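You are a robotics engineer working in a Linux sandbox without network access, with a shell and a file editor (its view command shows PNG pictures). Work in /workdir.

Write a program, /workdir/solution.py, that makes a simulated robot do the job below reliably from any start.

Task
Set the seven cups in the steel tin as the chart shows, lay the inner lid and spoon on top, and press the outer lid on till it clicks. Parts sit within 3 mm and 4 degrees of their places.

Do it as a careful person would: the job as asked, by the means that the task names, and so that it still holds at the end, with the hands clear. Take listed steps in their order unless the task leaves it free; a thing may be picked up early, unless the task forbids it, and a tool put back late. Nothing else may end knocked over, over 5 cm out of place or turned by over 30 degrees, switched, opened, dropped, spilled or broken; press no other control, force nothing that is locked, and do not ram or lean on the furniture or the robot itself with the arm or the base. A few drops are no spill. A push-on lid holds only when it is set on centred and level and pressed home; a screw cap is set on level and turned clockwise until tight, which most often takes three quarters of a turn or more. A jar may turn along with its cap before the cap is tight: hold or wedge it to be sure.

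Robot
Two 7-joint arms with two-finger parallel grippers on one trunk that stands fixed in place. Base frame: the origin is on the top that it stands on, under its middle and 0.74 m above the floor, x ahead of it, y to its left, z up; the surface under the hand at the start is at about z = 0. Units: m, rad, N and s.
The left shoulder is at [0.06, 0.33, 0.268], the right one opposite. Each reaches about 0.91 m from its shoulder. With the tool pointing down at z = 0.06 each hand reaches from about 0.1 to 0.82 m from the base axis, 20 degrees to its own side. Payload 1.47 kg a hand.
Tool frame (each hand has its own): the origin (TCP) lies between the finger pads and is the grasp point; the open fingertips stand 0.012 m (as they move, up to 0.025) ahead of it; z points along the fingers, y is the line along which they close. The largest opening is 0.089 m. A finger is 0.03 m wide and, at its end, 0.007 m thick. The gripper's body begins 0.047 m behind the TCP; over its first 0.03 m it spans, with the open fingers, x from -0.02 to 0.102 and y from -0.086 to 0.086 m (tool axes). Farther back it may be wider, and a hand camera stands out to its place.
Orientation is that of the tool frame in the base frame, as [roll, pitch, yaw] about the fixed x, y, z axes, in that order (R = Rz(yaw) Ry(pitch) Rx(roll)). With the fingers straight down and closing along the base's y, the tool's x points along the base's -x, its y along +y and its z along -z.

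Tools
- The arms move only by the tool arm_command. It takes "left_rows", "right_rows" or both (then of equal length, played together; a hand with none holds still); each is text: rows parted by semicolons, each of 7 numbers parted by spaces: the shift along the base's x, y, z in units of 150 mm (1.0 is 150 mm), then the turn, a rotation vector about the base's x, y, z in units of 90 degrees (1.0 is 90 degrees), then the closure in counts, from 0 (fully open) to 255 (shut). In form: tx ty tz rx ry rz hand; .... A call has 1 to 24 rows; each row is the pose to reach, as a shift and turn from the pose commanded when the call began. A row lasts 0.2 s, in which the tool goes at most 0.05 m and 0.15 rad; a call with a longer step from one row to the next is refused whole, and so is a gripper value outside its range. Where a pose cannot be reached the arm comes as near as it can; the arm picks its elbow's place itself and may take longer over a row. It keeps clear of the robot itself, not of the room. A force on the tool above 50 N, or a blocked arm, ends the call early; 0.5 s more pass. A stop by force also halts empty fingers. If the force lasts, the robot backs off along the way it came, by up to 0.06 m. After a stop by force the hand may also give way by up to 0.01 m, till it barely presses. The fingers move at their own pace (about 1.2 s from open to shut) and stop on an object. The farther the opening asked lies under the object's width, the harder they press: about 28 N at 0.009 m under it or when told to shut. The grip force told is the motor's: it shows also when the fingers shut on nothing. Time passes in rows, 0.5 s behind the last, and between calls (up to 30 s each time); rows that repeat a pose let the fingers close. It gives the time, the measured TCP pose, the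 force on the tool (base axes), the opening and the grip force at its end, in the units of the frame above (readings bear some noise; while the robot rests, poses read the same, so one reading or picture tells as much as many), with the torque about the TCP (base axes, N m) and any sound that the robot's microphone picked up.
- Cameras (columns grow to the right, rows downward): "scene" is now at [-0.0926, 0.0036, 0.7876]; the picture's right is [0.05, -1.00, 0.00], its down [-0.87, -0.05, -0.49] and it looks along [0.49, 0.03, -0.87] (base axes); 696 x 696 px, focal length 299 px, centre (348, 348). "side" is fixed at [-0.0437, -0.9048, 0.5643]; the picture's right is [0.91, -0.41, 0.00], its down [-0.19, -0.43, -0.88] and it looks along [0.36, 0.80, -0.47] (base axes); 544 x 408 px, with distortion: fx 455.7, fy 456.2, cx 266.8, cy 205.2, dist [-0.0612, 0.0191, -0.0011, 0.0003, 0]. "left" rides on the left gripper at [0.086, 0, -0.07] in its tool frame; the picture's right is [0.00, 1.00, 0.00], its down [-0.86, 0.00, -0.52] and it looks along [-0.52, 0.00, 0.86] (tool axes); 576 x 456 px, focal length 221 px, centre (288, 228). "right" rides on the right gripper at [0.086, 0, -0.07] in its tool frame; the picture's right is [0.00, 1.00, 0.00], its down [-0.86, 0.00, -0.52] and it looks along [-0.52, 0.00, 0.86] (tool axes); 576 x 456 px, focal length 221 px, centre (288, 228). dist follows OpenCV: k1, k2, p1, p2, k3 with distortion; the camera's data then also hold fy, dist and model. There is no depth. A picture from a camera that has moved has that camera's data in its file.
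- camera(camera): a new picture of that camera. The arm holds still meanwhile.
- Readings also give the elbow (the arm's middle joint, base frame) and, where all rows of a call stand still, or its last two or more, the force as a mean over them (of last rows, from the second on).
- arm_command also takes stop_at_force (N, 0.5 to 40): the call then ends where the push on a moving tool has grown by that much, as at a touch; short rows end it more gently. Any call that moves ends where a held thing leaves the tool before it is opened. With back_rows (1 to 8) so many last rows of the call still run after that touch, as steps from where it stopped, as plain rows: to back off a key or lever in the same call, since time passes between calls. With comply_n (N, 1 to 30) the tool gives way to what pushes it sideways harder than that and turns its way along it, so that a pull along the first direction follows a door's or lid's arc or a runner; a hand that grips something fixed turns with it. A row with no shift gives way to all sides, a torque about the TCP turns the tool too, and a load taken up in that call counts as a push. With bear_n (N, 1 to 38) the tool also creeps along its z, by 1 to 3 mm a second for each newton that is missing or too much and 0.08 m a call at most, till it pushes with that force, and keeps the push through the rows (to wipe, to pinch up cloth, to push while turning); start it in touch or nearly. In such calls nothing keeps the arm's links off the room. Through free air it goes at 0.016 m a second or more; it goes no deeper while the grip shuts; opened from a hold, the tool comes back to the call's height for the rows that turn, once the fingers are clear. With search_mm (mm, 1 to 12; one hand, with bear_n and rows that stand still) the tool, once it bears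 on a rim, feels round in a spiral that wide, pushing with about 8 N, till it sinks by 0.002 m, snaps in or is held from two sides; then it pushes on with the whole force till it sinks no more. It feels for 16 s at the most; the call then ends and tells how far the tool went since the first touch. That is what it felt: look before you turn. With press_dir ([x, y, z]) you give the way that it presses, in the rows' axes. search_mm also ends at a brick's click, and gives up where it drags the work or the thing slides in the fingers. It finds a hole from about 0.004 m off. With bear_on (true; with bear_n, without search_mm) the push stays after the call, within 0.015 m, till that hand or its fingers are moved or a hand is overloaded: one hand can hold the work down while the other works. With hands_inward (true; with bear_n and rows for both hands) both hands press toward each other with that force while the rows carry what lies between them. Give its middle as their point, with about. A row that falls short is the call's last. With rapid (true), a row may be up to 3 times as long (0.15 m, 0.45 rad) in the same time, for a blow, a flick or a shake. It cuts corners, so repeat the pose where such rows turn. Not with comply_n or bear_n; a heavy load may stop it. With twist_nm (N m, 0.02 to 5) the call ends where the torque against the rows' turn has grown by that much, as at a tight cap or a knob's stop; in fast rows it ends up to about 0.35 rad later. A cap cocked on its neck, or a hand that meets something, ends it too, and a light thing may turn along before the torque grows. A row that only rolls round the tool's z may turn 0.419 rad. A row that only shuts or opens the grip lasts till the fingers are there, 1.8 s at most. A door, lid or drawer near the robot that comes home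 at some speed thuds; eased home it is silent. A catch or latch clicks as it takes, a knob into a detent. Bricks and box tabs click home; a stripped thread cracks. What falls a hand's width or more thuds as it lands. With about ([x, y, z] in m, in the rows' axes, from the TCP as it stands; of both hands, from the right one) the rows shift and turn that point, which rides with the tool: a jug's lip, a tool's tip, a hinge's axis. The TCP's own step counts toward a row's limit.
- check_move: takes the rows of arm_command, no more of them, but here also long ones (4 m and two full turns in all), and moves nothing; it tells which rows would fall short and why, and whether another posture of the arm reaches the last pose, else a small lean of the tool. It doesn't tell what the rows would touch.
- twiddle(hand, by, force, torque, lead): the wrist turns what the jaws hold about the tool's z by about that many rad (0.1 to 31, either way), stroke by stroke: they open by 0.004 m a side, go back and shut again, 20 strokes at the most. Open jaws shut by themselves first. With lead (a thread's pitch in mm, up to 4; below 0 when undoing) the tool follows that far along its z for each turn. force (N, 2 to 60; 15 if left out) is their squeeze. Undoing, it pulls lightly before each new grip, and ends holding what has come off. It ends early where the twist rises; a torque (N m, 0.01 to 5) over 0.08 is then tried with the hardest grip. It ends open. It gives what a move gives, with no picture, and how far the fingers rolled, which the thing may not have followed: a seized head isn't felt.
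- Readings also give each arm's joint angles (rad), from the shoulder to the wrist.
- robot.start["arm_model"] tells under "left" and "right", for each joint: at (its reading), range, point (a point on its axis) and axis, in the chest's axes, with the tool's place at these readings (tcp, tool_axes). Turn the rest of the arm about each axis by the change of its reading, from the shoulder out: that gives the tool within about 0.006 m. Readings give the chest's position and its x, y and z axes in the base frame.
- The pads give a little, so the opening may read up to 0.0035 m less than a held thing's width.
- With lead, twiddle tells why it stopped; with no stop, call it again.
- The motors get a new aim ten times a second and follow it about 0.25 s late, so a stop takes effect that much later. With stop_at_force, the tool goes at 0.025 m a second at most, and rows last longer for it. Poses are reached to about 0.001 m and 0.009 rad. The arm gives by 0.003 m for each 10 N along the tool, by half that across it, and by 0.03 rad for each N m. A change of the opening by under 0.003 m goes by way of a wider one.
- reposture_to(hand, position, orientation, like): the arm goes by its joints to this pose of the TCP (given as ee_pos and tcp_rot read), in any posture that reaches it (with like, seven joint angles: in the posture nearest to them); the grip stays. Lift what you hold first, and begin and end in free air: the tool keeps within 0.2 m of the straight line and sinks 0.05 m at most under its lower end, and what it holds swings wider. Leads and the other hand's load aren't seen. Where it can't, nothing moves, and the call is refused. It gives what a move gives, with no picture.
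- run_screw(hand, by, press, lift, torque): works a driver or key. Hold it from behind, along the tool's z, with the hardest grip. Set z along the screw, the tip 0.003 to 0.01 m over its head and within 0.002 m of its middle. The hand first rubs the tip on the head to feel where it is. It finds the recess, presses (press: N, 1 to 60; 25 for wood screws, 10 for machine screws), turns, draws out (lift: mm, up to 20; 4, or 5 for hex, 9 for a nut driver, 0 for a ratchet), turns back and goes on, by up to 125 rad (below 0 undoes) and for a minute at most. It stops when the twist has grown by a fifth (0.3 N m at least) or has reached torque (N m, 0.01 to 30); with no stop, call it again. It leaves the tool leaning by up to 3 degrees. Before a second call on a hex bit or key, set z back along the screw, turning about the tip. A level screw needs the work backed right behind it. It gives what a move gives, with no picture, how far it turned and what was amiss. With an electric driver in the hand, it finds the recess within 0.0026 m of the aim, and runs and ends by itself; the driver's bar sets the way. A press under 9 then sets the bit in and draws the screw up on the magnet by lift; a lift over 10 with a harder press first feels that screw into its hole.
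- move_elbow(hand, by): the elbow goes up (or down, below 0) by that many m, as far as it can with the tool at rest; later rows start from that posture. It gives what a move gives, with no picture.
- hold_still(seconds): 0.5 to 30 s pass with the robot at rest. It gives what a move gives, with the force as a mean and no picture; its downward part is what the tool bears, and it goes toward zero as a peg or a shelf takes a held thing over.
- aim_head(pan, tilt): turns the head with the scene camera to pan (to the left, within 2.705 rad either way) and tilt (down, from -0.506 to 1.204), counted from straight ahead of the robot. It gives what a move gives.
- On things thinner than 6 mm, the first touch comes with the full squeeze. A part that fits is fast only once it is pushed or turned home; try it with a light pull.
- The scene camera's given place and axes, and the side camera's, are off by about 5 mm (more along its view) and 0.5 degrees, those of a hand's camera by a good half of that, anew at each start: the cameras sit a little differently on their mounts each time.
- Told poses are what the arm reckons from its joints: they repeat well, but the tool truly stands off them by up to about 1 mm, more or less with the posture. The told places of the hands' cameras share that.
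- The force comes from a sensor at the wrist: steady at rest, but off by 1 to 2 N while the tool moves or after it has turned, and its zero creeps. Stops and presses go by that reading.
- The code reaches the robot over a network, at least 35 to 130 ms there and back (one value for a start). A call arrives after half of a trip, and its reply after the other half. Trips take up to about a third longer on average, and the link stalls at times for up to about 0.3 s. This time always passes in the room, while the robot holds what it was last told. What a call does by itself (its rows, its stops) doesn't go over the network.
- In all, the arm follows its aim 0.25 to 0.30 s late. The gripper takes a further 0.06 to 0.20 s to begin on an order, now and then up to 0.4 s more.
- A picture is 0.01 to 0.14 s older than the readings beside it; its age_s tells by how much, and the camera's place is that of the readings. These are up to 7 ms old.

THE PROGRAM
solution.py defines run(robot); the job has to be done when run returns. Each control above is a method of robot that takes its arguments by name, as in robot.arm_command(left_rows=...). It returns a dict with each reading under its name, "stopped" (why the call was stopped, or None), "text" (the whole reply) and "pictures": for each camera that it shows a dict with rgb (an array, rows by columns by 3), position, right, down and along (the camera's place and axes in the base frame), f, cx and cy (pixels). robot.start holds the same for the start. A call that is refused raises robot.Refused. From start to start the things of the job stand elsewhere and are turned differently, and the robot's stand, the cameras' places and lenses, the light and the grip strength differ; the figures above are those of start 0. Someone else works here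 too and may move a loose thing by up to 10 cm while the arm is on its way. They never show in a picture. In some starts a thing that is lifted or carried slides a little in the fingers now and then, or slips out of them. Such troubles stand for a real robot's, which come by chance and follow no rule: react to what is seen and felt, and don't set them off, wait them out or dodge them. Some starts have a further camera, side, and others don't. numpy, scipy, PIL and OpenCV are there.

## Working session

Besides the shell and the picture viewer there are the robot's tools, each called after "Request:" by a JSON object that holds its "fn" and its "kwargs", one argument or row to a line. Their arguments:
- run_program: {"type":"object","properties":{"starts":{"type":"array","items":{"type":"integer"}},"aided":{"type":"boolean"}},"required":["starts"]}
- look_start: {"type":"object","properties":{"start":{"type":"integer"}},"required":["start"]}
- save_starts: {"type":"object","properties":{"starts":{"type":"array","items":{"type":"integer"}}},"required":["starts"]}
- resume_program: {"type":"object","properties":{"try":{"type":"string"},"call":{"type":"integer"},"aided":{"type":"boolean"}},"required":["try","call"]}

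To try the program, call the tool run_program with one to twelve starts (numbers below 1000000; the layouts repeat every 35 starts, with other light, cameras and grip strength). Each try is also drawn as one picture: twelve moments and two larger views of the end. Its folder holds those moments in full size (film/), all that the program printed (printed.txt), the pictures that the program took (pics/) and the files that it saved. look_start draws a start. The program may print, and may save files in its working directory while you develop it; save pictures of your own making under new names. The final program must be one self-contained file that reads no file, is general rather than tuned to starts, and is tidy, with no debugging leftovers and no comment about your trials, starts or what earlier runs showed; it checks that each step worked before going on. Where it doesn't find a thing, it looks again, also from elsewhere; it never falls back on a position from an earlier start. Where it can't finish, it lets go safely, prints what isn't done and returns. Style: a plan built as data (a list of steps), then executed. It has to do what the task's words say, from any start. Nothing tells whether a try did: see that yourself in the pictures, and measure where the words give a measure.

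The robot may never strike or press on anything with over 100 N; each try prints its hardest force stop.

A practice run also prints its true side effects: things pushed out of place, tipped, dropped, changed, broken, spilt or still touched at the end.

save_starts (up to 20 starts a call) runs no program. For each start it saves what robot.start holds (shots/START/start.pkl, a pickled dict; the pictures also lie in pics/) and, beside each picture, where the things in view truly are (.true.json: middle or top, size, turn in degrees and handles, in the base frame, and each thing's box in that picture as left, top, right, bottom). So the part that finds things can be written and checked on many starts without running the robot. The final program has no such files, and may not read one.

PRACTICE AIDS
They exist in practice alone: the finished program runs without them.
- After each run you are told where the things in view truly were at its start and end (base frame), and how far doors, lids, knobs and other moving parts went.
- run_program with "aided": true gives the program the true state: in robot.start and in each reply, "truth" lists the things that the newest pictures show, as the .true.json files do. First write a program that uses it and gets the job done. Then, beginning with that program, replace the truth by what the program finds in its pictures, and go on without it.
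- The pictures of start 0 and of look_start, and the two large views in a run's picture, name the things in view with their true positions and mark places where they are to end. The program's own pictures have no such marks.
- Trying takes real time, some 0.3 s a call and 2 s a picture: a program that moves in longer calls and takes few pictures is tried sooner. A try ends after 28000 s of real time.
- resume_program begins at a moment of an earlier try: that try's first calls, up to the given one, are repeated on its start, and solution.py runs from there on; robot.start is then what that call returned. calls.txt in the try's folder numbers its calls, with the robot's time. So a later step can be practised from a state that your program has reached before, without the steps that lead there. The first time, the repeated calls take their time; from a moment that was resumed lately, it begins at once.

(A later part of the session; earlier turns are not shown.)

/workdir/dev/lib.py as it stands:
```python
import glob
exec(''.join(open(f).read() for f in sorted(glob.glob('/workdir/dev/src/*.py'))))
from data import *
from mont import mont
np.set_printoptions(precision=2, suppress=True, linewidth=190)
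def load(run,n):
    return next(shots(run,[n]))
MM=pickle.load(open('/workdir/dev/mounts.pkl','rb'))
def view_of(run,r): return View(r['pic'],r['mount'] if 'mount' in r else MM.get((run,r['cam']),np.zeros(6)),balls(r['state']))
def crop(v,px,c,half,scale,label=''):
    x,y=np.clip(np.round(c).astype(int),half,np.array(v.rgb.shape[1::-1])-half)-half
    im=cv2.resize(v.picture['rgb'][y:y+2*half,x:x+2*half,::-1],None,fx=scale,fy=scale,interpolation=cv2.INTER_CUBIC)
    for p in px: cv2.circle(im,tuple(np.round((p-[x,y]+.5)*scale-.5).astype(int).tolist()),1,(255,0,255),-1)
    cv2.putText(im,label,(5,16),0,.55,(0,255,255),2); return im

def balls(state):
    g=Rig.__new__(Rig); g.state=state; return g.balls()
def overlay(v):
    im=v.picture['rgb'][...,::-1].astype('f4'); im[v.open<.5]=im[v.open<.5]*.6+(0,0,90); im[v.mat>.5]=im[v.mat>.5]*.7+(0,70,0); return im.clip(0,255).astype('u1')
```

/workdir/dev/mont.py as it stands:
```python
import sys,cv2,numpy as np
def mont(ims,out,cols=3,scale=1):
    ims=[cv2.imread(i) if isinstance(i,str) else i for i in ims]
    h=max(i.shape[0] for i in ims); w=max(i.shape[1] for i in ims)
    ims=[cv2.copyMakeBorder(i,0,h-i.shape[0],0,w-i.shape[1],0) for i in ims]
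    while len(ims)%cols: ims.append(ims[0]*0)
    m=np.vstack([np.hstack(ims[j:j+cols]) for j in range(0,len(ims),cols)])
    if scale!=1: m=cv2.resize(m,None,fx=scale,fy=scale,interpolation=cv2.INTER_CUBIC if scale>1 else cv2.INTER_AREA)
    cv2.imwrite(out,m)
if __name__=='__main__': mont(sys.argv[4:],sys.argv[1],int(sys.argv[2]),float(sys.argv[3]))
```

```bash
cd /workdir/dev; cat src/6_job.py; cat debug.py
```

```text
# ---------------------------------------------------------------- the job

ALL_YAWS = np.radians(np.arange(0, 360, 7.5))
LEANS = (0, 0.15, -0.15, 0.3, -0.3, 0.45, -0.45, 0.6, -0.6, 0.75)
SPOON_TURNS = np.array([0, 0.25, -0.25, 0.5, -0.5])
SLACK = 0.018           # how much wider than a part the fingers come down round it
TIGHT_SLACK = 0.007     # the same inside the tin
ROUNDS = 12             # of looking and carrying, at most, for each step


def opening_for(part, foot):
    return SHAPES[part].width + (TIGHT_SLACK if foot[2] > 0 else SLACK)


def short_of(wanted, lengths):
    return np.clip(wanted - lengths, 0, None)


class Job(Scout):
    """Carries the parts to their places."""

    def __init__(self, robot):
        super().__init__(robot)
        self.blocked = Counter()    # (hand, part, lean) -> how often that went wrong
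        self.done = []              # the steps that are done

    # -- choosing hand and grip

    def place_of(self, step):
        axes = unit(np.array([self.up, self.up + np.pi / 2]))
        return lifted(self.table.feet["tin"][:2] + step.offset @ axes, step.height)

    def holds(self, hand, part, foot, hold, yaws, lean, extra=0.0):
        """(cost, pose) of the ways to hold the part at that place, the best first."""
        poses = grip_poses(part, foot, hold, yaws, lean)
        approach = np.stack([at_height(poses, z) for z in np.linspace(poses[0, 2], HOVER_Z, 6)])
        opening = opening_for(part, foot)
        gap = self.table.clearance(hand, approach, opening, [part, *self.packed]).min(0)
        points, radii = hand_at(poses, opening)
        other_arm = (np.linalg.norm(points[..., :2] - BASES[OTHER[hand]], axis=-1) - radii).min(-1)
        reach, _, _, roll, _ = to_polar(hand, poses).T
        usable = in_reach(hand, approach).all(0) & (gap > 0.002) & (np.abs(roll) < 2.65)
        cost = (extra + self.blocked[hand, part, lean] + abs(lean) + reach + 0.02 * roll**4
                + 40 * short_of(0.15, other_arm) + 100 * short_of(0.237, wrist_place(hand, poses)[0])
                + 60 * short_of(0.02, gap) + 400 * short_of(0.008, gap))
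        return [(cost[k], poses[k]) for k in np.argsort(cost) if usable[k]]

    def final_moves(self, step):
        """Moves that end in the part's place; picks is empty where it has to be fetched first."""
        part, foot, place = step.part, self.table.feet[step.part], self.place_of(step)
        if part == "spoon":     # its handle stays on the camera's side of the fingers
            yaws = [([self.table.spoon_yaw + turn], [self.up - np.pi / 2 + turn], 2 * abs(turn))
                    for turn in SPOON_TURNS]
        elif any(step.offset):  # the fingers close along the ring
            along_ring = self.up + np.arctan2(*step.offset[::-1]) + np.array([0, np.pi])
            yaws = [(along_ring if foot[2] > 0 else ALL_YAWS, along_ring, 0)]
        else:
            yaws = [(ALL_YAWS, ALL_YAWS, 0)]
        for hand, lean, (pick_yaws, put_yaws, extra) in product(BASES, LEANS[:3], yaws):
            puts = self.holds(hand, part, place, step.hold, put_yaws, lean,
                              extra + 15 * abs(lean) + 0.3 * (hand != self.hand))
            if puts:
                yield Move(hand, step.hold, self.holds(hand, part, foot, step.hold, pick_yaws, lean), puts)

    def relay_moves(self, part, finals):
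        """Moves to free spots from which a final move can go on, with a leaning hand if need be."""
        hold, foot = SHAPES[part].hold, self.table.feet[part]
        free = self.table.free_spots(part, foot)
        yaws = [(ALL_YAWS, ALL_YAWS[::3])]
        if part == "spoon":
            yaws = [(self.table.spoon_yaw + flip + SPOON_TURNS, self.up - np.pi / 2 + flip + SPOON_TURNS)
                    for flip in (0, np.pi)]
        for hand, lean, (pick_yaws, put_yaws) in product(BASES, LEANS, yaws):
            picks = self.holds(hand, part, foot, hold, pick_yaws, lean)
            for last in BASES if picks else ():
                near = (spot for spot in free
                        if max(np.linalg.norm(spot[:2] - BASES[arm]) for arm in (hand, last)) < 0.62)
                for spot in islice(near, 0, 9, 4):
                    puts = self.holds(hand, part, spot, hold, put_yaws, lean)
                    yield from (Move(hand, hold, picks, puts, spot, Move(last, final.hold, [], final.puts))
                                for final in finals if puts and final.hand == last)

    def moves(self, step):
        """All moves for a step, the safest first."""
        finals = list(self.final_moves(step))
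        direct = sorted((move for move in finals if move.picks), key=lambda move: move.cost)
        yield from (move for move in direct if move.cost < 2.2)
        yield from sorted([*direct, *self.relay_moves(step.part, finals)], key=lambda move: move.cost)

    def reachable(self, hand, ways):
        """Whether the arm can come to one of these poses; ways is cut down till that is its first."""
        self.work_with(hand)
        while ways and self.route(hand, at_height(ways[0][1], HOVER_Z), ways[0][1]) is None:
            ways[:] = [way for way in ways if abs(wrap(way[1][3] - ways[0][1][3])) > 0.35]
        return bool(ways)

    def choose(self, step):
        for move in self.moves(step):
            needs = [(move.then.hand, move.then.puts)] if move.then else []
            needs += [(move.hand, move.puts), (move.hand, move.picks)]
            if all(ways for _, ways in needs) and all(self.reachable(*need) for need in needs):
                ends = [at_height(ways[0][1], CARRY_Z + move.hold) for ways in (move.picks, move.puts)]
                carries = self.table.clear_paths(move.hand, *ends, SHAPES[step.part].width, Load(step.part, move.hold))
                if next(carries, None) is not None:
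                    return move
        raise Setback(f"no hand can take the {step.part} to its place")

    # -- handling

    def grip_at(self, part, hold, planned, turn):
        """The planned grip, moved to where the part is now known to stand."""
        foot = self.table.feet[part]
        yaw = self.table.spoon_yaw - turn if part == "spoon" else planned[3]
        ways = self.holds(self.hand, part, foot, hold, [yaw], planned[4])
        if not ways or np.linalg.norm((ways[0][1] - planned)[:2]) > 0.03 or abs(wrap(yaw - planned[3])) > 0.35:
            raise Setback(f"the {part} needs another grip where it stands")
        return ways[0][1]

    def pick(self, part, hold, planned):
        hand, rig, shape = self.hand, self.rig, SHAPES[part]
        rig.opening[hand] = opening_for(part, self.table.feet[part])
        turn = self.table.spoon_yaw - planned[3]
        self.travel(hand, at_height(planned, HOVER_Z))
        view = rig.look(hand)
        self.note(view)
        self.measure(view, part)
        grip = self.grip_at(part, hold, planned, turn)
        above = min(self.table.feet[part][2] + shape.top + 0.04, HOVER_Z - 0.02)
        rig.move(hand, at_height(grip, above + 0.02), 0.02)
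        rig.move(hand, at_height(grip, above), 0.01)
        self.measure(rig.look(hand), part)
        if rig.feel(hand, self.grip_at(part, hold, grip, turn)):
            raise Blocked(f"the fingers met something beside the {part}")
        rig.set_opening(hand, 0)
        if abs(rig.width(hand) - shape.width) > 0.004:
            raise Setback(f"the fingers did not close on the {part}")
        position, axes = rig.frame(hand)
        self.load = Load(part, hold, (self.table.feet[part] - position) @ axes * (1, 0, 1), turn)
        if abs(planned[4]) < 0.2:
            self.held(rig.look(hand), self.table.feet[part][2])
        rig.move(hand, rig.pose(hand) + [0, 0, 0.01, 0, 0], 0.005)
        self.rise(CARRY_Z + hold)
        self.check_grip()

    def check_grip(self):
        if self.rig.width(self.hand) < SHAPES[self.load.part].width - 0.008:
            raise Setback(f"the {self.load.part} has slipped out")

    def held(self, view, height=None):
        """Foot and yaw of the load, which may have slid; height is that of its foot if it stands."""
        self.check_grip()
        load, shape = self.load, SHAPES[self.load.part]
        (position, axes), hand_yaw = self.rig.frame(self.hand), self.rig.pose(self.hand)[3]
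        guess, yaw = position + axes @ load.grasp, hand_yaw + load.turn
        if height is not None:
            guess[2] = height
        if load.part == "spoon":
            foot, yaw, share = fit_spoon(view, guess, yaw, height_known=True)
            if height is None and np.linalg.norm(foot - guess) > 0.0012:
                foot, yaw, share = fit_spoon(view, guess, yaw, height_known=False)
        else:
            stretch = 0.1 * shape.edge if height is None else 0.001
            rim = find_rim(view, load.part, guess + (0, 0, shape.rim), shape.edge, 0.011, stretch)
            foot, share = rim.middle - (0, 0, shape.rim), rim.share
            nearer = (view.position - rim.middle) * (1 - shape.edge / rim.radius)
            if height is None and (np.linalg.norm(foot - guess) > 0.0007 or np.linalg.norm(nearer) > 0.003):
                foot += nearer
        if share < 0.5:
            raise Setback(f"the {load.part} sits askew in the fingers")
        load.grasp, load.turn = (foot - position) @ axes, yaw - hand_yaw
        return foot, yaw

    def release(self, foot):
        part, pose = self.load.part, self.rig.pose(self.hand)
        if part not in self.packed:
            self.rig.move(self.hand, pose + [0, 0, 0.001, 0, 0])
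        self.rig.set_opening(self.hand, SHAPES[part].width + TIGHT_SLACK)
        self.table.put(part, foot, 0.02, pose[3] + self.load.turn)
        self.load = None
        self.rise(HOVER_Z)

    def set_down(self, pose, spot):
        """Stand the load on the table."""
        hand, rig, part = self.hand, self.rig, self.load.part
        self.travel(hand, at_height(pose, CARRY_Z + self.load.hold))
        rig.move(hand, at_height(pose, pose[2] + 0.05))
        self.check_grip()
        rig.feel(hand, pose - [0, 0, 0.015, 0, 0])
        self.check_grip()
        self.release(spot)
        self.note(rig.look(hand))

    def aim(self, step, lean):
        """The pose at the present height that has the load right over its place, and the load's height."""
        view = self.rig.look(self.hand)
        foot, yaw = self.held(view)
        if "lid" not in step.part:
            self.measure(view, "tin")
        pose = self.rig.pose(self.hand)
        pose[:2] += (self.place_of(step) - foot)[:2]
        if step.part == "spoon":
            pose[3] += wrap(self.up - np.pi / 2 - yaw)
        pose[4] = lean
        return pose, foot[2]

    def lower(self, step, pose):
        """Bring the load to its place and down till it touches; give how far above its place that is."""
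        hand, rig = self.hand, self.rig
        self.travel(hand, at_height(pose, CARRY_Z + step.hold))
        off_the_rim = replace(step, offset=0.95 * np.array(step.offset))
        for _ in range(4):
            pose, height = self.aim(off_the_rim, pose[4])
            miss = np.linalg.norm(pose[:2] - rig.pose(hand)[:2])
            rig.move(hand, pose)
            if miss < 0.003:
                break
        entry = SHAPES["tin"].top + 0.004 if "lid" in step.part else 0.048
        for _ in range(3):
            if rig.feel(hand, at_height(pose, pose[2] - height + entry)):
                break
            pose, height = self.aim(step, pose[4])
            rig.move(hand, pose - [0, 0, 0.002, 0, 0])
            touched = rig.feel(hand, at_height(pose, pose[2] - height + step.height - 0.008))
            self.check_grip()
            gap = rig.pose(hand)[2] - (pose[2] - height) - step.height
            if touched and -0.005 < gap < step.gap:
                return gap
            self.rise(pose[2] - height + entry + 0.005)
        raise Setback(f"the {step.part} did not go down into its place")

    def press_home(self, seated):
        """Press the outer lid till it clicks; unless it is seated squarely, feel round for the rim."""
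        for options in [{}] * seated + [{"search_mm": 4}, {"search_mm": 7}]:
            self.rig.stay(self.hand, rows=8, bear_n=30, **options)
            if any(sound in str(self.rig.state.get("heard")) for sound in ("snap", "click")):
                return
            self.check_grip()
        raise Setback("the outer lid did not click")

    def in_place(self, step):
        """Whether the part, as last measured, lies well enough in its place."""
        foot, place = self.table.feet[step.part], self.place_of(step)
        if step.part == "spoon":
            turn = wrap(self.table.spoon_yaw - self.up + np.pi / 2)
            if abs(turn) > 0.045 or np.linalg.norm(foot - place + lifted(0.0225 * turn * unit(self.up), 0)) > 0.002:
                return False
        hemmed_in = step.hold == BRIM_HOLD or "lid" in step.part
        return np.linalg.norm(foot - place) < (0.005 if hemmed_in else 0.0022)

    def carry(self, step):
        """Take the part to its place or, where that takes two moves, to a spot on the way."""
        move = self.choose(step)
        (_, pick), (_, put) = move.picks[0], move.puts[0]
        if move.spot is None and "lid" in step.part:    # the lid will hide the tin
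            self.travel(self.hand, at_height(put, HOVER_Z))
            self.measure(self.rig.look(self.hand), "tin")
        try:
            self.pick(step.part, move.hold, pick)
            if move.spot is not None:
                return self.set_down(put, move.spot)
            if "tin" not in self.table.feet:
                raise Setback("the tin has gone")
            gap = self.lower(step, put)
        except Blocked:
            self.blocked[move.hand, step.part, pick[4]] += 1
            raise
        if step.part == "outer lid":
            self.press_home(seated=bool(gap < 0.0028))
            self.packed.add(step.part)
        self.release(self.place_of(step))
        view = self.rig.look(self.hand)
        if step.part != "outer lid":
            self.measure(view, "tin")
        self.measure(view, step.part)

    # -- setbacks

    def let_go(self):
        """Get the hand up and empty; what it holds is stood on the table."""
        hand, rig, load = self.hand, self.rig, self.load
        if load and rig.width(hand) > SHAPES[load.part].width - 0.008 and rig.opening[hand] == 0:
            self.rise(CARRY_Z + load.hold)
            pose = rig.pose(hand)
            for spot in [*self.table.free_spots(load.part, pose)[:24:3], self.table.feet[load.part]]:
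                ways = self.holds(hand, load.part, spot, load.hold, ALL_YAWS, pose[4])
                if self.reachable(hand, ways):
                    return self.set_down(ways[0][1], spot)
            raise Setback(f"nowhere to stand the {load.part}")
        if load:
            del self.table.feet[load.part]
            self.load = None
        if rig.opening[hand] == 0:
            rig.set_opening(hand, min(rig.width(hand) + TIGHT_SLACK, WIDE_OPEN))
        self.rise(HOVER_Z)

    def located(self, step):
        return step.part in self.table.feet and "tin" in self.table.feet

    def look_in_tin(self, step):
        """Look whether the part has come to lie in the tin, and measure both if it has."""
        feet = self.table.feet
        feet.pop(step.part, None)
        for hand, roll in product((self.hand, OTHER[self.hand]), (0, 1.5)):
            self.work_with(hand)
            reach, bearing, *_ = to_polar(hand, np.r_[feet["tin"], 0, 0])
            if not self.visit(hand, (max(reach, 0.24), bearing, HOVER_Z, roll, 0)):
                continue
            view = self.rig.look(hand)
            self.measure(view, "tin")
            for sighting in find_in_tin(view, step.part, feet["tin"], step.height):
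                self.table.put(step.part, sighting.foot, 0.01, sighting.yaw)
                with suppress(Setback):
                    return self.measure(view, step.part)

    def recover(self, step):
        """Empty the hand and look for the part and the tin; tell whether both are found."""
        feet = self.table.feet
        self.let_go()
        self.note(self.rig.look(self.hand))
        self.note(self.rig.look("scene"))
        if self.search(lambda: "tin" in feet) and (step.part not in feet or feet[step.part][2] > 0):
            self.look_in_tin(step)
        return "tin" in feet and self.search(lambda: self.located(step))

    def pack(self, step):
        """Do one step, trying again after setbacks; tell whether the part is in its place."""
        upset = False
        for _ in range(ROUNDS):
            try:
                if (upset or not self.located(step)) and not self.recover(step):
                    return False
                upset = False
                self.table.feet.update((done.part, self.place_of(done)) for done in self.done)
                if step.part != "outer lid" and self.in_place(step):
                    self.packed.add(step.part)
                else:
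                    self.carry(step)
            except Setback as setback:
                print(f"{step.part}: {setback}")
                upset = True
            if step.part in self.packed:
                self.done.append(step)
                return True
        return False


def make_plan(chart):
    """The steps in the leaflet's order. chart lists the middle cup, then the ring anticlockwise from the top."""
    ring = [(spice, tuple(RING * unit(k * np.pi / 3))) for k, spice in enumerate(chart[1:])]
    return [
        Step(chart[0], (0, 0), 0.004, CUP.hold),
        *(Step(spice, offset, 0.004, CUP.hold) for spice, offset in ring[0::2]),
        *(Step(spice, offset, 0.004, BRIM_HOLD, gap=0.013) for spice, offset in ring[1::2]),
        Step("inner lid", (0, 0), 0.040, SHAPES["inner lid"].hold),
        Step("spoon", (-0.049, 0.0225), 0.043, SHAPES["spoon"].hold),
        Step("outer lid", (0, 0), 0.053, SHAPES["outer lid"].hold, gap=0.012),
    ]


def run(robot):
    job = Job(robot)
    try:
        job.survey()
    except Setback as setback:
        print(f"Nothing is packed: {setback}")
        return
    plan = make_plan(job.chart)
    while plan and job.pack(plan[0]):
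        plan.pop(0)
    with suppress(Setback):
        job.let_go()
        job.park(job.hand)
    if plan:
        print("Not done:", ", ".join(step.part for step in plan))


# ======== development only ========
import pickle, time, inspect, builtins, traceback
np.set_printoptions(precision=1, suppress=True, linewidth=170)
NAMES={'steel spice tin':'tin','inner lid':'inner lid','outer lid':'outer lid','brass spoon':'spoon','mustard seed cup':'mustard',**{s+' cup':s for s in SPICES}}
_n=[0]; _J=[None]; _last={}
def print(*a):
    with open('log.txt','a') as f: builtins.print(f"{_J[0].rig.state['time_s']:.0f} #{_n[0]-1}",*a,file=f)
def _foot(t):
    f=np.array([*t['centre'][:2],t['foot_top_z'][0]])
    if t['name']=='brass spoon': f[:2]-=0.0225*unit(np.radians(t['yaw']))
    return f
_init=Job.__init__
def _i(self,robot): _init(self,robot); _J[0]=self
Job.__init__=_i
_view=Rig.view
def _v(self,reply,camera):
    v=_view(self,reply,camera); J=_J[0]
    r=dict(pictures={camera:dict(reply['pictures'][camera])},truth=reply.get('truth',[]),state={k:x for k,x in self.state.items() if k not in('pictures','text','truth')},
           load=J.load and (J.load.part,J.load.hold),where=inspect.stack()[2].function,packed=list(J.packed),up=J.up,mount=self.mounts[camera],feet=dict(J.table.feet))
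    r['pictures'][camera]['jpg']=cv2.imencode('.jpg',r['pictures'][camera].pop('rgb'),[1,97,cv2.IMWRITE_JPEG_SAMPLING_FACTOR,cv2.IMWRITE_JPEG_SAMPLING_FACTOR_444])[1]
    pickle.dump(r,open(f"shot_{_n[0]:03d}.pkl",'wb')); _n[0]+=1
    v.T={NAMES[t['name']]:t for t in r['truth'] if t['name'] in NAMES}
    for p,t in v.T.items():
        f=_foot(t)
        if not(J.load and J.load.part==p) and p in _last and (np.linalg.norm(f-_last[p])>.004 or t['tilt']>2): print('MOVED',p,_last[p]*1000,f*1000,t['tilt'])
        _last[p]=f
    if J.load: _last.pop(J.load.part,None)
    return v
Rig.view=_v
_fr=find_rim; _rim=[None]
def find_rim(*a): _rim[0]=_fr(*a); return _rim[0]
_fs=fit_spoon
def fit_spoon(*a,**k): r=_fs(*a,**k); _rim[0]=Rim(None,0,r[2],None); return r
_fk=find_knob
def find_knob(*a): r=_fk(*a); _rim[0]=Rim(None,0,r[1],None); return r
_fm=fit_mount
def fit_mount(views,rims): r=_fm(views,rims); print('mount',r[0]*1000,round(r[2],2),[round(float(x.share),2) for x in rims]); return r
_measure=Scout.measure
def _m(self,view,part):
    try: _measure(self,view,part)
    finally: print('  measure',part,'share',_rim[0] and round(float(_rim[0].share),2),'err',(self.table.feet[part]-_foot(view.T[part]))*1000 if part in view.T and part in self.table.feet else None)
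Scout.measure=_m
_held=Job.held
def _h(self,view,height=None):
    g=self.load.grasp.copy(); r=None; p=self.load.part
    try: r=_held(self,view,height); return r
    finally:
        d=(self.load.grasp-g)*1000
        print('  held',p,'share',round(float(_rim[0].share),2),'change',d,'SLID' if height is None and np.linalg.norm(d)>2 else '','err',((r[0]-_foot(view.T[p]))*1000,view.T[p]['tilt']) if p in view.T and r else None)
Job.held=_h
_choose=Job.choose
def _c(self,step):
    m=_choose(self,step); print('move',step.part,m.hand,'cost',round(m.cost,1),'lean',m.picks[0][1][4],'RELAY' if m.then else ''); return m
Job.choose=_c
_feel=Rig.feel
def _f(self,hand,goal):
    t=_feel(self,hand,goal)
    if t: print('  touch at',round((self.pose(hand)[2]-goal[2])*1000-8,1),str(self.state['stopped'])[:50])
    return t
Rig.feel=_f
_ip=Job.in_place
def _p(self,step):
    ok=_ip(self,step); f=self.table.feet[step.part]
    if f[2]>0: print('result',step.part,'OK' if ok else 'OFF',(f-self.place_of(step))[:2]*1000,'true',((_last[step.part]-_last['tin']-self.place_of(step)+self.table.feet['tin'])[:2]*1000) if step.part in _last and 'tin' in _last else None)
    return ok
Job.in_place=_p
_cf=Rig.can_follow
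def _can(self,hand,path,then=None):
    ok=_cf(self,hand,path,then)
    if not ok: print('      no',hand,to_polar(hand,path[-1])*100)
    return ok
Rig.can_follow=_can
_sv=Scout.survey
def _s(self):
    try: _sv(self)
    finally: print('survey',self.chart,round(np.degrees(self.up),1),{p:round(float(np.linalg.norm(f-_last[p]))*1000) for p,f in self.table.feet.items() if p in _last},set(SHAPES)-set(self.table.feet))
Scout.survey=_s
_run=run
def run(robot):
    t=time.time()
    try: _run(robot)
    except Exception: print(traceback.format_exc()[-1500:]); builtins.print('EXC')
    print('real',round(time.time()-t))
```

```bash
cd /workdir; ls; ls tries 2>/dev/null | tail -15; cat dev/brief.py; cat dev/show.py; cat dev/x_lid.py
```

```text
dev
pics
runs
shots
solution.py
start0
view
import sys,re,glob,numpy as np
for d in sys.argv[1:]:
  for run in sorted(glob.glob(f'/workdir/runs/{d}*')):
    print('==',run.split('/')[-1]); res=[]; mins={}; prev=''
    try: L=open(run+'/log.txt').read().split('\n')
    except FileNotFoundError: continue
    for l in L:
        w=l.split()
        if len(w)<3: continue
        k=w[2]
        if k in('measure','held'):
            m=re.search(r'(measure|held) (.*?) share (\S+)',l); key=m[1][0]+':'+('cup' if m[2] not in('tin','spoon','inner lid','outer lid','salt') else m[2][:5])
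            e=re.search(r'err \(?(?:array\()?\[(.*?)\]',l); e=np.array(e[1].replace(',',' ').split(),float) if e else None
            if 'SLID' in l or (e is not None and np.linalg.norm(e[:2])>2.6): print(l[:150])
            elif m[3]!='None' and not (e is None and float(m[3])<.4): mins[key]=min(mins.get(key,9),float(m[3]))
        elif k=='result':
            m=re.search(r'result (.*?) (OK|OFF) \[(.*?)\] true (?:\[(.*?)\])?',l); t=np.linalg.norm(np.array((m[4] or m[3]).split(),float))
            res.append(f"{m[1][:4]}{t:.1f}"); 
            if m[2]=='OFF': print(l)
        elif k=='move': res.append(('>' if 'RELAY' in l else '')+(w[-5] if 'RELAY' not in l else w[-6])[0].upper())
        elif k=='touch': res.append('t'+w[4])
        elif k=='mount':
            if float(re.search(r'\] (\S+) ',l)[1])>.33: print(l)
        elif k=='survey': print(w[0],w[1],'survey',re.sub(r"[{}']",'',l[l.index('] ')+2 if '] ' in l else 0:])[:170])
        elif k=='MOVED' and res and any(r.startswith('>') for r in res[-2:]): pass
        elif k=="no":
            if prev!=w[1]: print(l[:60])
            prev=w[1]
        else: print(l[:170])
    print('  ',' '.join(res)); print('  ',mins)
from lib import *
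import sys
run=sys.argv[1]; ns=list(map(int,sys.argv[2:])); ims=[]
for r in shots(run,ns):
    im=r['pic']['rgb'][...,::-1].copy(); im=cv2.resize(im,(576,456)) if r['cam']=='scene' and len(ns)>1 else im
    cv2.putText(im,f"{r['n']} {r['cam']} {r['where']}",(5,18),0,.6,(0,255,255),2); ims.append(im)
mont(ims,'../view/a.png',min(len(ims),3 if len(ims)>4 else 2))

def _t(robot):
    T={t['name']:t for t in robot.camera(camera='right')['truth']}
    a,b=T['outer lid'],T['steel spice tin']; return np.round((np.array(a['centre'])-b['centre'])*1000),a['tilt'],np.round(np.array(b['centre'])*1000)
def run(robot):
    rig=Rig(robot); np.set_printoptions(precision=1,suppress=True); h='right'
    rig.opening[h]=0; p=rig.pose(h); print(p*1000,_t(robot))
    for d in OFFS:
        q=p+[d[0]/1000,d[1]/1000,0,0,0]; rig.move(h,q)
        t=rig.feel(h,q-[0,0,.022,0,0]); print(d,t,(rig.pose(h)-p)[:3]*1000,rig.state[h+'_wrist_force'],rig.state[h+'_wrist_torque'],rig.state.get('heard'),_t(robot))
        if d is OFFS[-1]: break
        rig.move(h,q,.004)
    for o in PRESS:
        rig.stay(h,**o); print(o,(rig.pose(h)-p)[:3]*1000,rig.state[h+'_wrist_force'],rig.state[h+'_wrist_torque'],rig.state.get('heard'),rig.state['stopped'],rig.state['text'][:0],_t(robot))
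        if rig.state.get('heard'): break
```

```bash
cd /workdir/runs; ls | tail -14; d=$(ls -d 028*170*); grep -n "" $d/log.txt | tail -50; tail -40 $d/calls.txt | cut -c1-260
```

```text
027_start168
027_start169
028_start170
028_start171
028_start172
028_start173
028_start174
028_start175
028_start176
028_start177
028_start178
028_start179
028_start180
028_start183
125:601 #82   held inner lid share 0.97 change [-0.3  0.4 -0. ]  err (array([-0.3, -0.7,  1. ]), 0)
126:605 #82   touch at -0.0 stopped in row 11 (right hand): the force on the t
127:609 #83   measure tin share 0.99 err [-0.4 -0.2  0. ]
128:609 #83   measure inner lid share 1.0 err [-1.2  0.6  0. ]
129:609 #83 result inner lid OK [0.2 0.7] true [1. 0.]
130:622 #83 move spoon left cost 2.5 lean 0.0 
131:628 #84   measure spoon share 1.0 err [0.3 0.9 0. ]
132:632 #85   measure spoon share 1.0 err [0.3 0.3 0. ]
133:637 #86   held spoon share 1.0 change [-0.6 -0.4 -0. ]  err (array([ 0.3, -0.3,  0. ]), 0)
134:647 #87   held spoon share 1.0 change [-0.4  0.8  0. ]  err (array([-0.5,  0.9, -0.5]), 0)
135:647 #87   measure tin share 0.7 err [-0.2  0.7  0. ]
136:649 #88   held spoon share 1.0 change [-0.1 -0.2  0. ]  err (array([-0.1,  1.2,  0.7]), 1)
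137:649 #88   measure tin share 0.75 err [-0.   0.9  0. ]
138:654 #89   held spoon share 1.0 change [0.3 0.3 0. ]  err (array([-1. ,  0.5,  0.2]), 0)
139:654 #89   measure tin share 0.62 err [-0.1  0.9  0. ]
140:656 #89   touch at -0.0 stopped in row 3 (left hand): the force on the too
141:661 #90   measure tin share 0.91 err [-0.3  0.8  0. ]
142:661 #90   measure spoon share 1.0 err [-0.3  0.   0. ]
143:661 #90 result spoon OK [-0.2 -0.5] true [-0.3  0.3]
144:661 #90 move outer lid left cost 0.9 lean 0.0 
145:664 #91   measure tin share 0.95 err [-0.3  0.6  0. ]
146:667 #92   measure outer lid share 0.74 err [0.1 0.3 0. ]
147:671 #93   measure outer lid share 0.77 err [-0.1  0.4  0. ]
148:677 #94   held outer lid share 0.8 change [-0.6 -0.1  0. ]  err (array([-0.7,  0.7,  0. ]), 0)
149:683 #95   held outer lid share 0.79 change [ 1.2 -0.2 -0.3]  err (array([ 0.2,  0.2, -0. ]), 0)
150:686 #96   held outer lid share 0.6 change [ 0.6  1.3 -0.1]  err (array([-0.9, -1.7,  1. ]), 1)
151:689 #96   touch at 6.3 stopped in row 4 (left hand): the force on the too
152:723 #96 outer lid: the outer lid did not click
153:732 #96   touch at 5.7 stopped in row 20 (left hand): the force on the to
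154:737 #97 MOVED tin [305. -31.   0.] [305. -21.   0.] 0
155:737 #97 MOVED turmeric [305. -31.   4.] [305. -21.   4.] 0
156:737 #97 MOVED chili [365. -31.   4.] [366. -21.   4.] 0
157:737 #97 MOVED coriander [335. -83.   4.] [335. -73.   4.] 0
158:737 #97 MOVED mustard [276. -83.   4.] [275. -73.   4.] 0
159:737 #97 MOVED cardamom [245. -32.   4.] [245. -22.   4.] 0
160:737 #97 MOVED cumin [276.  21.   4.] [277.  32.   4.] 0
161:737 #97 MOVED salt [336.  21.   4.] [337.  31.   4.] 0
162:737 #97 MOVED inner lid [306. -31.  40.] [307. -21.  40.] 0
163:737 #97 MOVED spoon [255.6  -8.5  43. ] [259.    1.5  43. ] 0
164:741 #99 move outer lid left cost 0.9 lean 0.0 
165:746 #100   measure tin share 0.95 err [-0.2  0.9  0. ]
166:750 #101   measure outer lid share 0.77 err [-0.1 -0.   0. ]
167:754 #102   measure outer lid share 0.75 err [-0.2  0.2  0. ]
168:759 #103   held outer lid share 0.77 change [-0.3  0.  -0.1]  err (array([-0.3,  0.5,  0. ]), 0)
169:765 #104   held outer lid share 0.66 change [-0.2  0.3  0. ]  err (array([-0.3,  0.1,  0.5]), 0)
170:767 #105   held outer lid share 0.75 change [ 1.  -1.   0.2]  err (array([0.3, 0.4, 0.5]), 0)
171:771 #106   held outer lid share 0.75 change [-0.2  0.4 -0.5]  err (array([-0. , -0. ,  0.7]), 0)
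172:774 #106   touch at 1.9 stopped in row 6 (left hand): the force on the too
173:781 #107   measure outer lid share 0.62 err [-0.4  0.8 -0. ]
174:790 #107 real 831
544 744.9 s arm_command
545 746.0 s hold_still
546 746.1 s camera
547 746.3 s check_move
548 748.4 s arm_command
549 749.5 s hold_still
550 749.6 s camera
551 751.5 s arm_command
552 752.5 s arm_command
553 753.5 s hold_still
554 753.6 s camera
555 756.6 s arm_command
556 758.0 s arm_command
557 759.1 s hold_still
558 759.1 s camera
559 760.4 s arm_command
560 762.0 s arm_command
561 762.0 s check_move
562 764.2 s arm_command
563 765.3 s hold_still
564 765.3 s camera
565 766.3 s arm_command
566 767.4 s hold_still
567 767.4 s camera
568 768.8 s arm_command
569 770.2 s arm_command
570 771.2 s hold_still
571 771.3 s camera
572 772.2 s arm_command
573 773.9 s arm_command
574 776.1 s arm_command
575 777.9 s arm_command
576 779.3 s arm_command
577 780.3 s arm_command
578 781.4 s hold_still
579 781.4 s camera
580 781.6 s check_move
581 786.9 s arm_command
582 789.5 s arm_command
583 790.3 s reposture_to
```

```bash
cd /workdir/runs; ls | cut -c1-3 | uniq -c; for d in 02[4-8]*; do echo -n "$d: "; grep -A12 "move outer lid" $d/log.txt | grep "held outer\|touch at\|measure tin" | sed -E 's/^[0-9]+ #[0-9]+ +//; s/held outer lid share //; s/change \[[^]]*\]//; s/err \(array\(//; s/\), ([0-9]+)\)/ t\1/; s/stopped.*//; s/measure tin share [0-9.]+ err/T/; s/ +/ /g; s/, /,/g' | tr '\n' '|' | cut -c1-230; echo; done
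```

```text
      1 003
      1 004
      1 005
      1 006
      1 007
      1 008
      1 009
      1 010
      1 011
      6 012
      1 013
      6 014
      1 015
      1 016
      4 017
      8 020
      1 021
      1 022
      1 023
      1 024
      1 025
     12 026
     12 027
     12 028
024_start140: 
025_start140: 
026_start146: T [0.9 0. 0. ]|0.77 [ 0.2,-0.5,0. ] t0|0.81 [-0.1,-0.3,0.2] t0|0.64 [0.5,1.2,1.2] t1|touch at 1.6 |

026_start147: T [ 0.2 -0.2 0. ]|T [ 0.4 -0.2 0. ]|0.76 [ 0.3,-1. ,0. ] t0|0.72 [-0.1,-0.3,0.2] t0|0.72 [0.3,0.3,0.1] t0|touch at 1.4 |

026_start148: T [ 0.1 -0.5 0. ]|0.74 [-0.2,0.3,0. ] t0|0.58 SLID [-2.5,1.2,1.5] t1|0.65 [-0.7,0.6,0.8] t0|touch at 2.1 |

026_start149: T [0.2 0.5 0. ]|0.76 [ 0.7,-0.2,0. ] t0|0.71 SLID [1.6,1.9,2.4] t1|0.81 [0.1,0.7,0.5] t0|touch at 1.6 |

026_start150: T [-0.1 -0.2 0. ]|0.78 [-0.1,-0.5,0. ] t0|0.71 [ 0.1,-0.4,0.5] t0|0.73 [ 0.4,-0.8,0.9] t0|touch at 1.3 |

026_start151: T [-0.6 0.8 0. ]|0.79 [-2.1,0.7,0. ] t0|0.68 SLID [-0.1,2. ,1.3] t1|0.75 [0.4,0.6,0.7] t0|0.68 [-0.2,1.4,1.6] t0|touch at 2.7 |

026_start152: T [0.2 0.5 0. ]|0.77 [-0.5,0.1,0. ] t0|0.69 [-0.4,-0. ,0.6] t0|0.68 [-0.2,0. ,0.7] t0|touch at 1.1 |

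026_start153: T [-1.5 -0.5 0. ]|0.73 [-1.7,-0.6,0. ] t0|0.65 [-2. ,0.7,1.2] t0|0.53 [-3. ,-0.6,0.7] t1|touch at 6.9 |

026_start154: T [0.1 1. 0. ]|0.75 [-0.2,0.8,0. ] t0|0.76 [-0.6,0.2,0.8] t0|0.7 [0.1,1.1,0.1] t0|touch at 1.4 |

026_start155: T [-0. -1.6 0. ]|0.78 [ 0.2,-1.2,0. ] t0|0.78 [ 0.8,-1.2,1.1] t0|0.75 [ 2.1,-1.6,2. ] t1|touch at 2.4 |

026_start156: T [-0.8 0. 0. ]|0.78 [-1.4,0.1,0. ] t0|0.68 [0.4,1.6,0.7] t0|0.75 [-0.7,-0. ,0.8] t0|touch at 1.7 |

026_start157: T [0.7 0. 0. ]|0.73 [-0.6,-0.6,0. ] t0|0.77 [0.5,0.1,0.8] t0|0.79 [ 0.6,-0.8,0.2] t0|touch at 1.3 |

027_start158: T [-0.3 0.3 0. ]|0.78 [-0.9,0.1,0. ] t0|0.73 [-0.5,0.3,-0.1] t0|0.74 [0.1,0.2,0.5] t0|touch at 1.9 |

027_start159: T [-0.7 0.1 0. ]|0.78 [-0.9,0.3,0. ] t0|T [-0.7 -0.1 0. ]|0.77 [-1.,0.,0.] t0|0.74 [-2.1,0.4,2. ] t1|0.77 [-0.1,0.8,0.6] t0|touch at 1.9 |

027_start160: T [ 0.6 -1.2 0. ]|0.73 [ 0.4,-0. ,0. ] t0|0.64 SLID [ 0.6,-0.9,0.7] t0|0.68 [ 0.1,-0.7,0.5] t0|0.76 [ 0.8,-1.2,1.2] t0|touch at 2.2 |

027_start161: T [-1.4 -0.5 0. ]|0.75 [-1.8,-0.9,0. ] t0|0.75 [-1.3,-1.4,0.8] t0|0.71 [-1.1,0.1,0.9] t0|touch at 1.4 |

027_start162: T [ 0.9 -0.8 0. ]|0.75 [0.4,0.2,0. ] t0|0.75 [-0.1,-0. ,0. ] t0|0.8 [ 1.7,-0.2,1.2] t1|touch at 1.7 |

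027_start163: T [ 0.1 -0.9 0. ]|0.78 [-0.4,-0.3,0. ] t0|0.61 [-0.8,-0.2,0.6] t1|0.69 [ 0.1,-0.7,0.3] t0|touch at 1.9 |

027_start164: T [ 0.5 -0.6 0. ]|0.77 [0.2,0.8,0. ] t0|0.57 [ 0.1,-0.7,1.5] t0|0.7 [ 1.7,-1.5,0.8] t0|touch at 2.3 |

027_start165: T [-0.6 0.2 0. ]|0.8 [-1.1,0.2,0. ] t0|0.68 [-1.7,-0.5,1. ] t0|0.67 [-1.1,-0. ,1.3] t0|touch at 2.0 |

027_start166: T [-0.5 -0.6 0. ]|0.75 [-0.2,-0.2,0. ] t0|0.76 [-2.3,-0.8,1.9] t1|0.82 [-1.1,-1.2,1.6] t0|touch at 1.9 |

027_start167: T [ 0.1 -0.1 0. ]|0.76 [-0.2,0.4,0. ] t0|0.69 [-0.1,0.2,0.3] t0|0.66 [-0.1,-0.1,0.8] t0|touch at 1.4 |

027_start168: T [ 0.2 -0.3 0. ]|0.77 [ 0.7,-0.2,0. ] t0|0.85 [-0.6,0. ,0.3] t0|0.85 [-0.9,-0.2,1.1] t0|touch at 2.2 |

027_start169: T [-0.7 -1.1 0. ]|0.76 [ 0.2,-1.2,0. ] t0|0.73 [ 1.1,-0.2,0.9] t0|0.73 [ 0.8,-0.4,1.2] t0|touch at 1.5 |

028_start170: T [-0.3 0.6 0. ]|0.8 [-0.7,0.7,0. ] t0|0.79 [ 0.2,0.2,-0. ] t0|0.6 [-0.9,-1.7,1. ] t1|touch at 6.3 |touch at 5.7 |T [-0.2 0.9 0. ]|0.77 [-0.3,0.5,0. ] t0|0.66 [-0.3,0.1,0.5] t0|0.75 [0.3,0.4,0.5] t0|0.75 [-0. ,-0. ,0.7] t0|touch a

028_start171: T [-0.4 0.1 0. ]|0.73 [ 0.1,-0.7,0. ] t0|0.74 [ 0.8,-0.7,1.7] t1|0.67 [-0.5,0.6,0.4] t0|touch at 1.3 |

028_start172: T [0.7 0.4 0. ]|0.71 [ 0.3,-0. ,0. ] t0|0.7 [0.3,0.9,0.8] t0|0.72 [1.7,0.1,0.9] t0|touch at 1.4 |

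028_start173: T [ 0.5 -0. 0. ]|0.74 [0.5,0.3,0. ] t0|0.74 [0.3,0.7,0.3] t0|0.7 [-0.1,0.1,0.8] t1|touch at 2.2 |

028_start174: 
028_start175: T [ 0.4 -0.3 0. ]|0.77 [ 0.7,-0.8,0. ] t0|0.77 SLID [ 0.4,-1. ,0.4] t0|0.75 [ 0.4,-1.1,0.5] t0|touch at 1.4 |

028_start176: T [-0.9 -0.3 0. ]|0.77 [-1.4,-0.2,0. ] t0|0.7 [-1.3,0.7,1. ] t0|0.67 [-0.8,0.5,0.2] t0|touch at 1.7 |

028_start177: 
028_start178: 0.86 [-0.5,0.2,0. ] t0|touch at 7.2 |T [-0.5 0.5 0. ]|0.71 [-1. ,-0.6,0. ] t0|0.68 [0.3,0. ,1.5] t0|0.67 [-0.8,-0.2,0.3] t0|touch at 1.6 |

028_start179: touch at 7.0 |T [-0.1 1. 0. ]|0.79 [-1.4,0.6,0. ] t0|0.71 [-1.9,0.9,0.7] t0|0.65 [-1.8,0.2,0.9] t0|touch at 1.9 |

028_start180: 
028_start183: T [-0.1 -0.8 0. ]|0.78 [-0.7,-0.4,0. ] t0|0.66 [-1.3,-0.3,0.5] t0|0.67 [-1.2,-0.5,0.8] t0|touch at 1.7 |
grep: 024_start140/log.txt: No such file or directory
grep: 025_start140/log.txt: No such file or directory
```

```bash
cd /workdir/dev; cat lib.py data.py; ./py show.py 028_start170 94 95 96 106
```

```text
import glob
exec(''.join(open(f).read() for f in sorted(glob.glob('/workdir/dev/src/*.py'))))
from data import *
from mont import mont
np.set_printoptions(precision=2, suppress=True, linewidth=190)
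def load(run,n):
    return next(shots(run,[n]))
MM=pickle.load(open('/workdir/dev/mounts.pkl','rb'))
def view_of(run,r): return View(r['pic'],r['mount'] if 'mount' in r else MM.get((run,r['cam']),np.zeros(6)),balls(r['state']))
def crop(v,px,c,half,scale,label=''):
    x,y=np.clip(np.round(c).astype(int),half,np.array(v.rgb.shape[1::-1])-half)-half
    im=cv2.resize(v.picture['rgb'][y:y+2*half,x:x+2*half,::-1],None,fx=scale,fy=scale,interpolation=cv2.INTER_CUBIC)
    for p in px: cv2.circle(im,tuple(np.round((p-[x,y]+.5)*scale-.5).astype(int).tolist()),1,(255,0,255),-1)
    cv2.putText(im,label,(5,16),0,.55,(0,255,255),2); return im

def balls(state):
    g=Rig.__new__(Rig); g.state=state; return g.balls()
def overlay(v):
    im=v.picture['rgb'][...,::-1].astype('f4'); im[v.open<.5]=im[v.open<.5]*.6+(0,0,90); im[v.mat>.5]=im[v.mat>.5]*.7+(0,70,0); return im.clip(0,255).astype('u1')
import cv2,glob,pickle,numpy as np
NAMES={'steel spice tin':'tin','inner lid':'inner lid','outer lid':'outer lid','brass spoon':'spoon','mustard seed cup':'mustard',**{s+' cup':s for s in ("turmeric", "chili", "coriander", "cardamom", "cumin", "salt")}}
RUNS=['012_start15','014_start2','014_start19','014_start28','014_start33','014_start8','014_start5']
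def shots(run,ns=None):
    for f in sorted(glob.glob(f'/workdir/runs/{run}/shot_*.pkl')):
        if ns is not None and int(f[-7:-4]) not in ns: continue
        r=pickle.load(open(f,'rb')); r['n']=int(f[-7:-4]); r['cam'],r['pic']=list(r['pictures'].items())[0]
        if 'jpg' in r['pic']: r['pic']['rgb']=cv2.imdecode(r['pic']['jpg'],1)
        r['T']={}
        for t in r.get('truth',[]):
            n=NAMES.get(t['name'],t['name']); ft=np.array([*t['centre'][:2],t['foot_top_z'][0]])
            if n=='spoon': a=np.radians(t['yaw']); ft[:2]-=0.0225*np.array([np.cos(a),np.sin(a)])
            r['T'][n]=dict(t,foot=ft)
        yield r
def proj(p,P):
    d=np.asarray(P)-p['position']; z=d@np.array(p['along'])
    return np.stack([p['cx']+p['f']*(d@np.array(p['right']))/z,p['cy']+p['f']*(d@np.array(p['down']))/z],-1)
```

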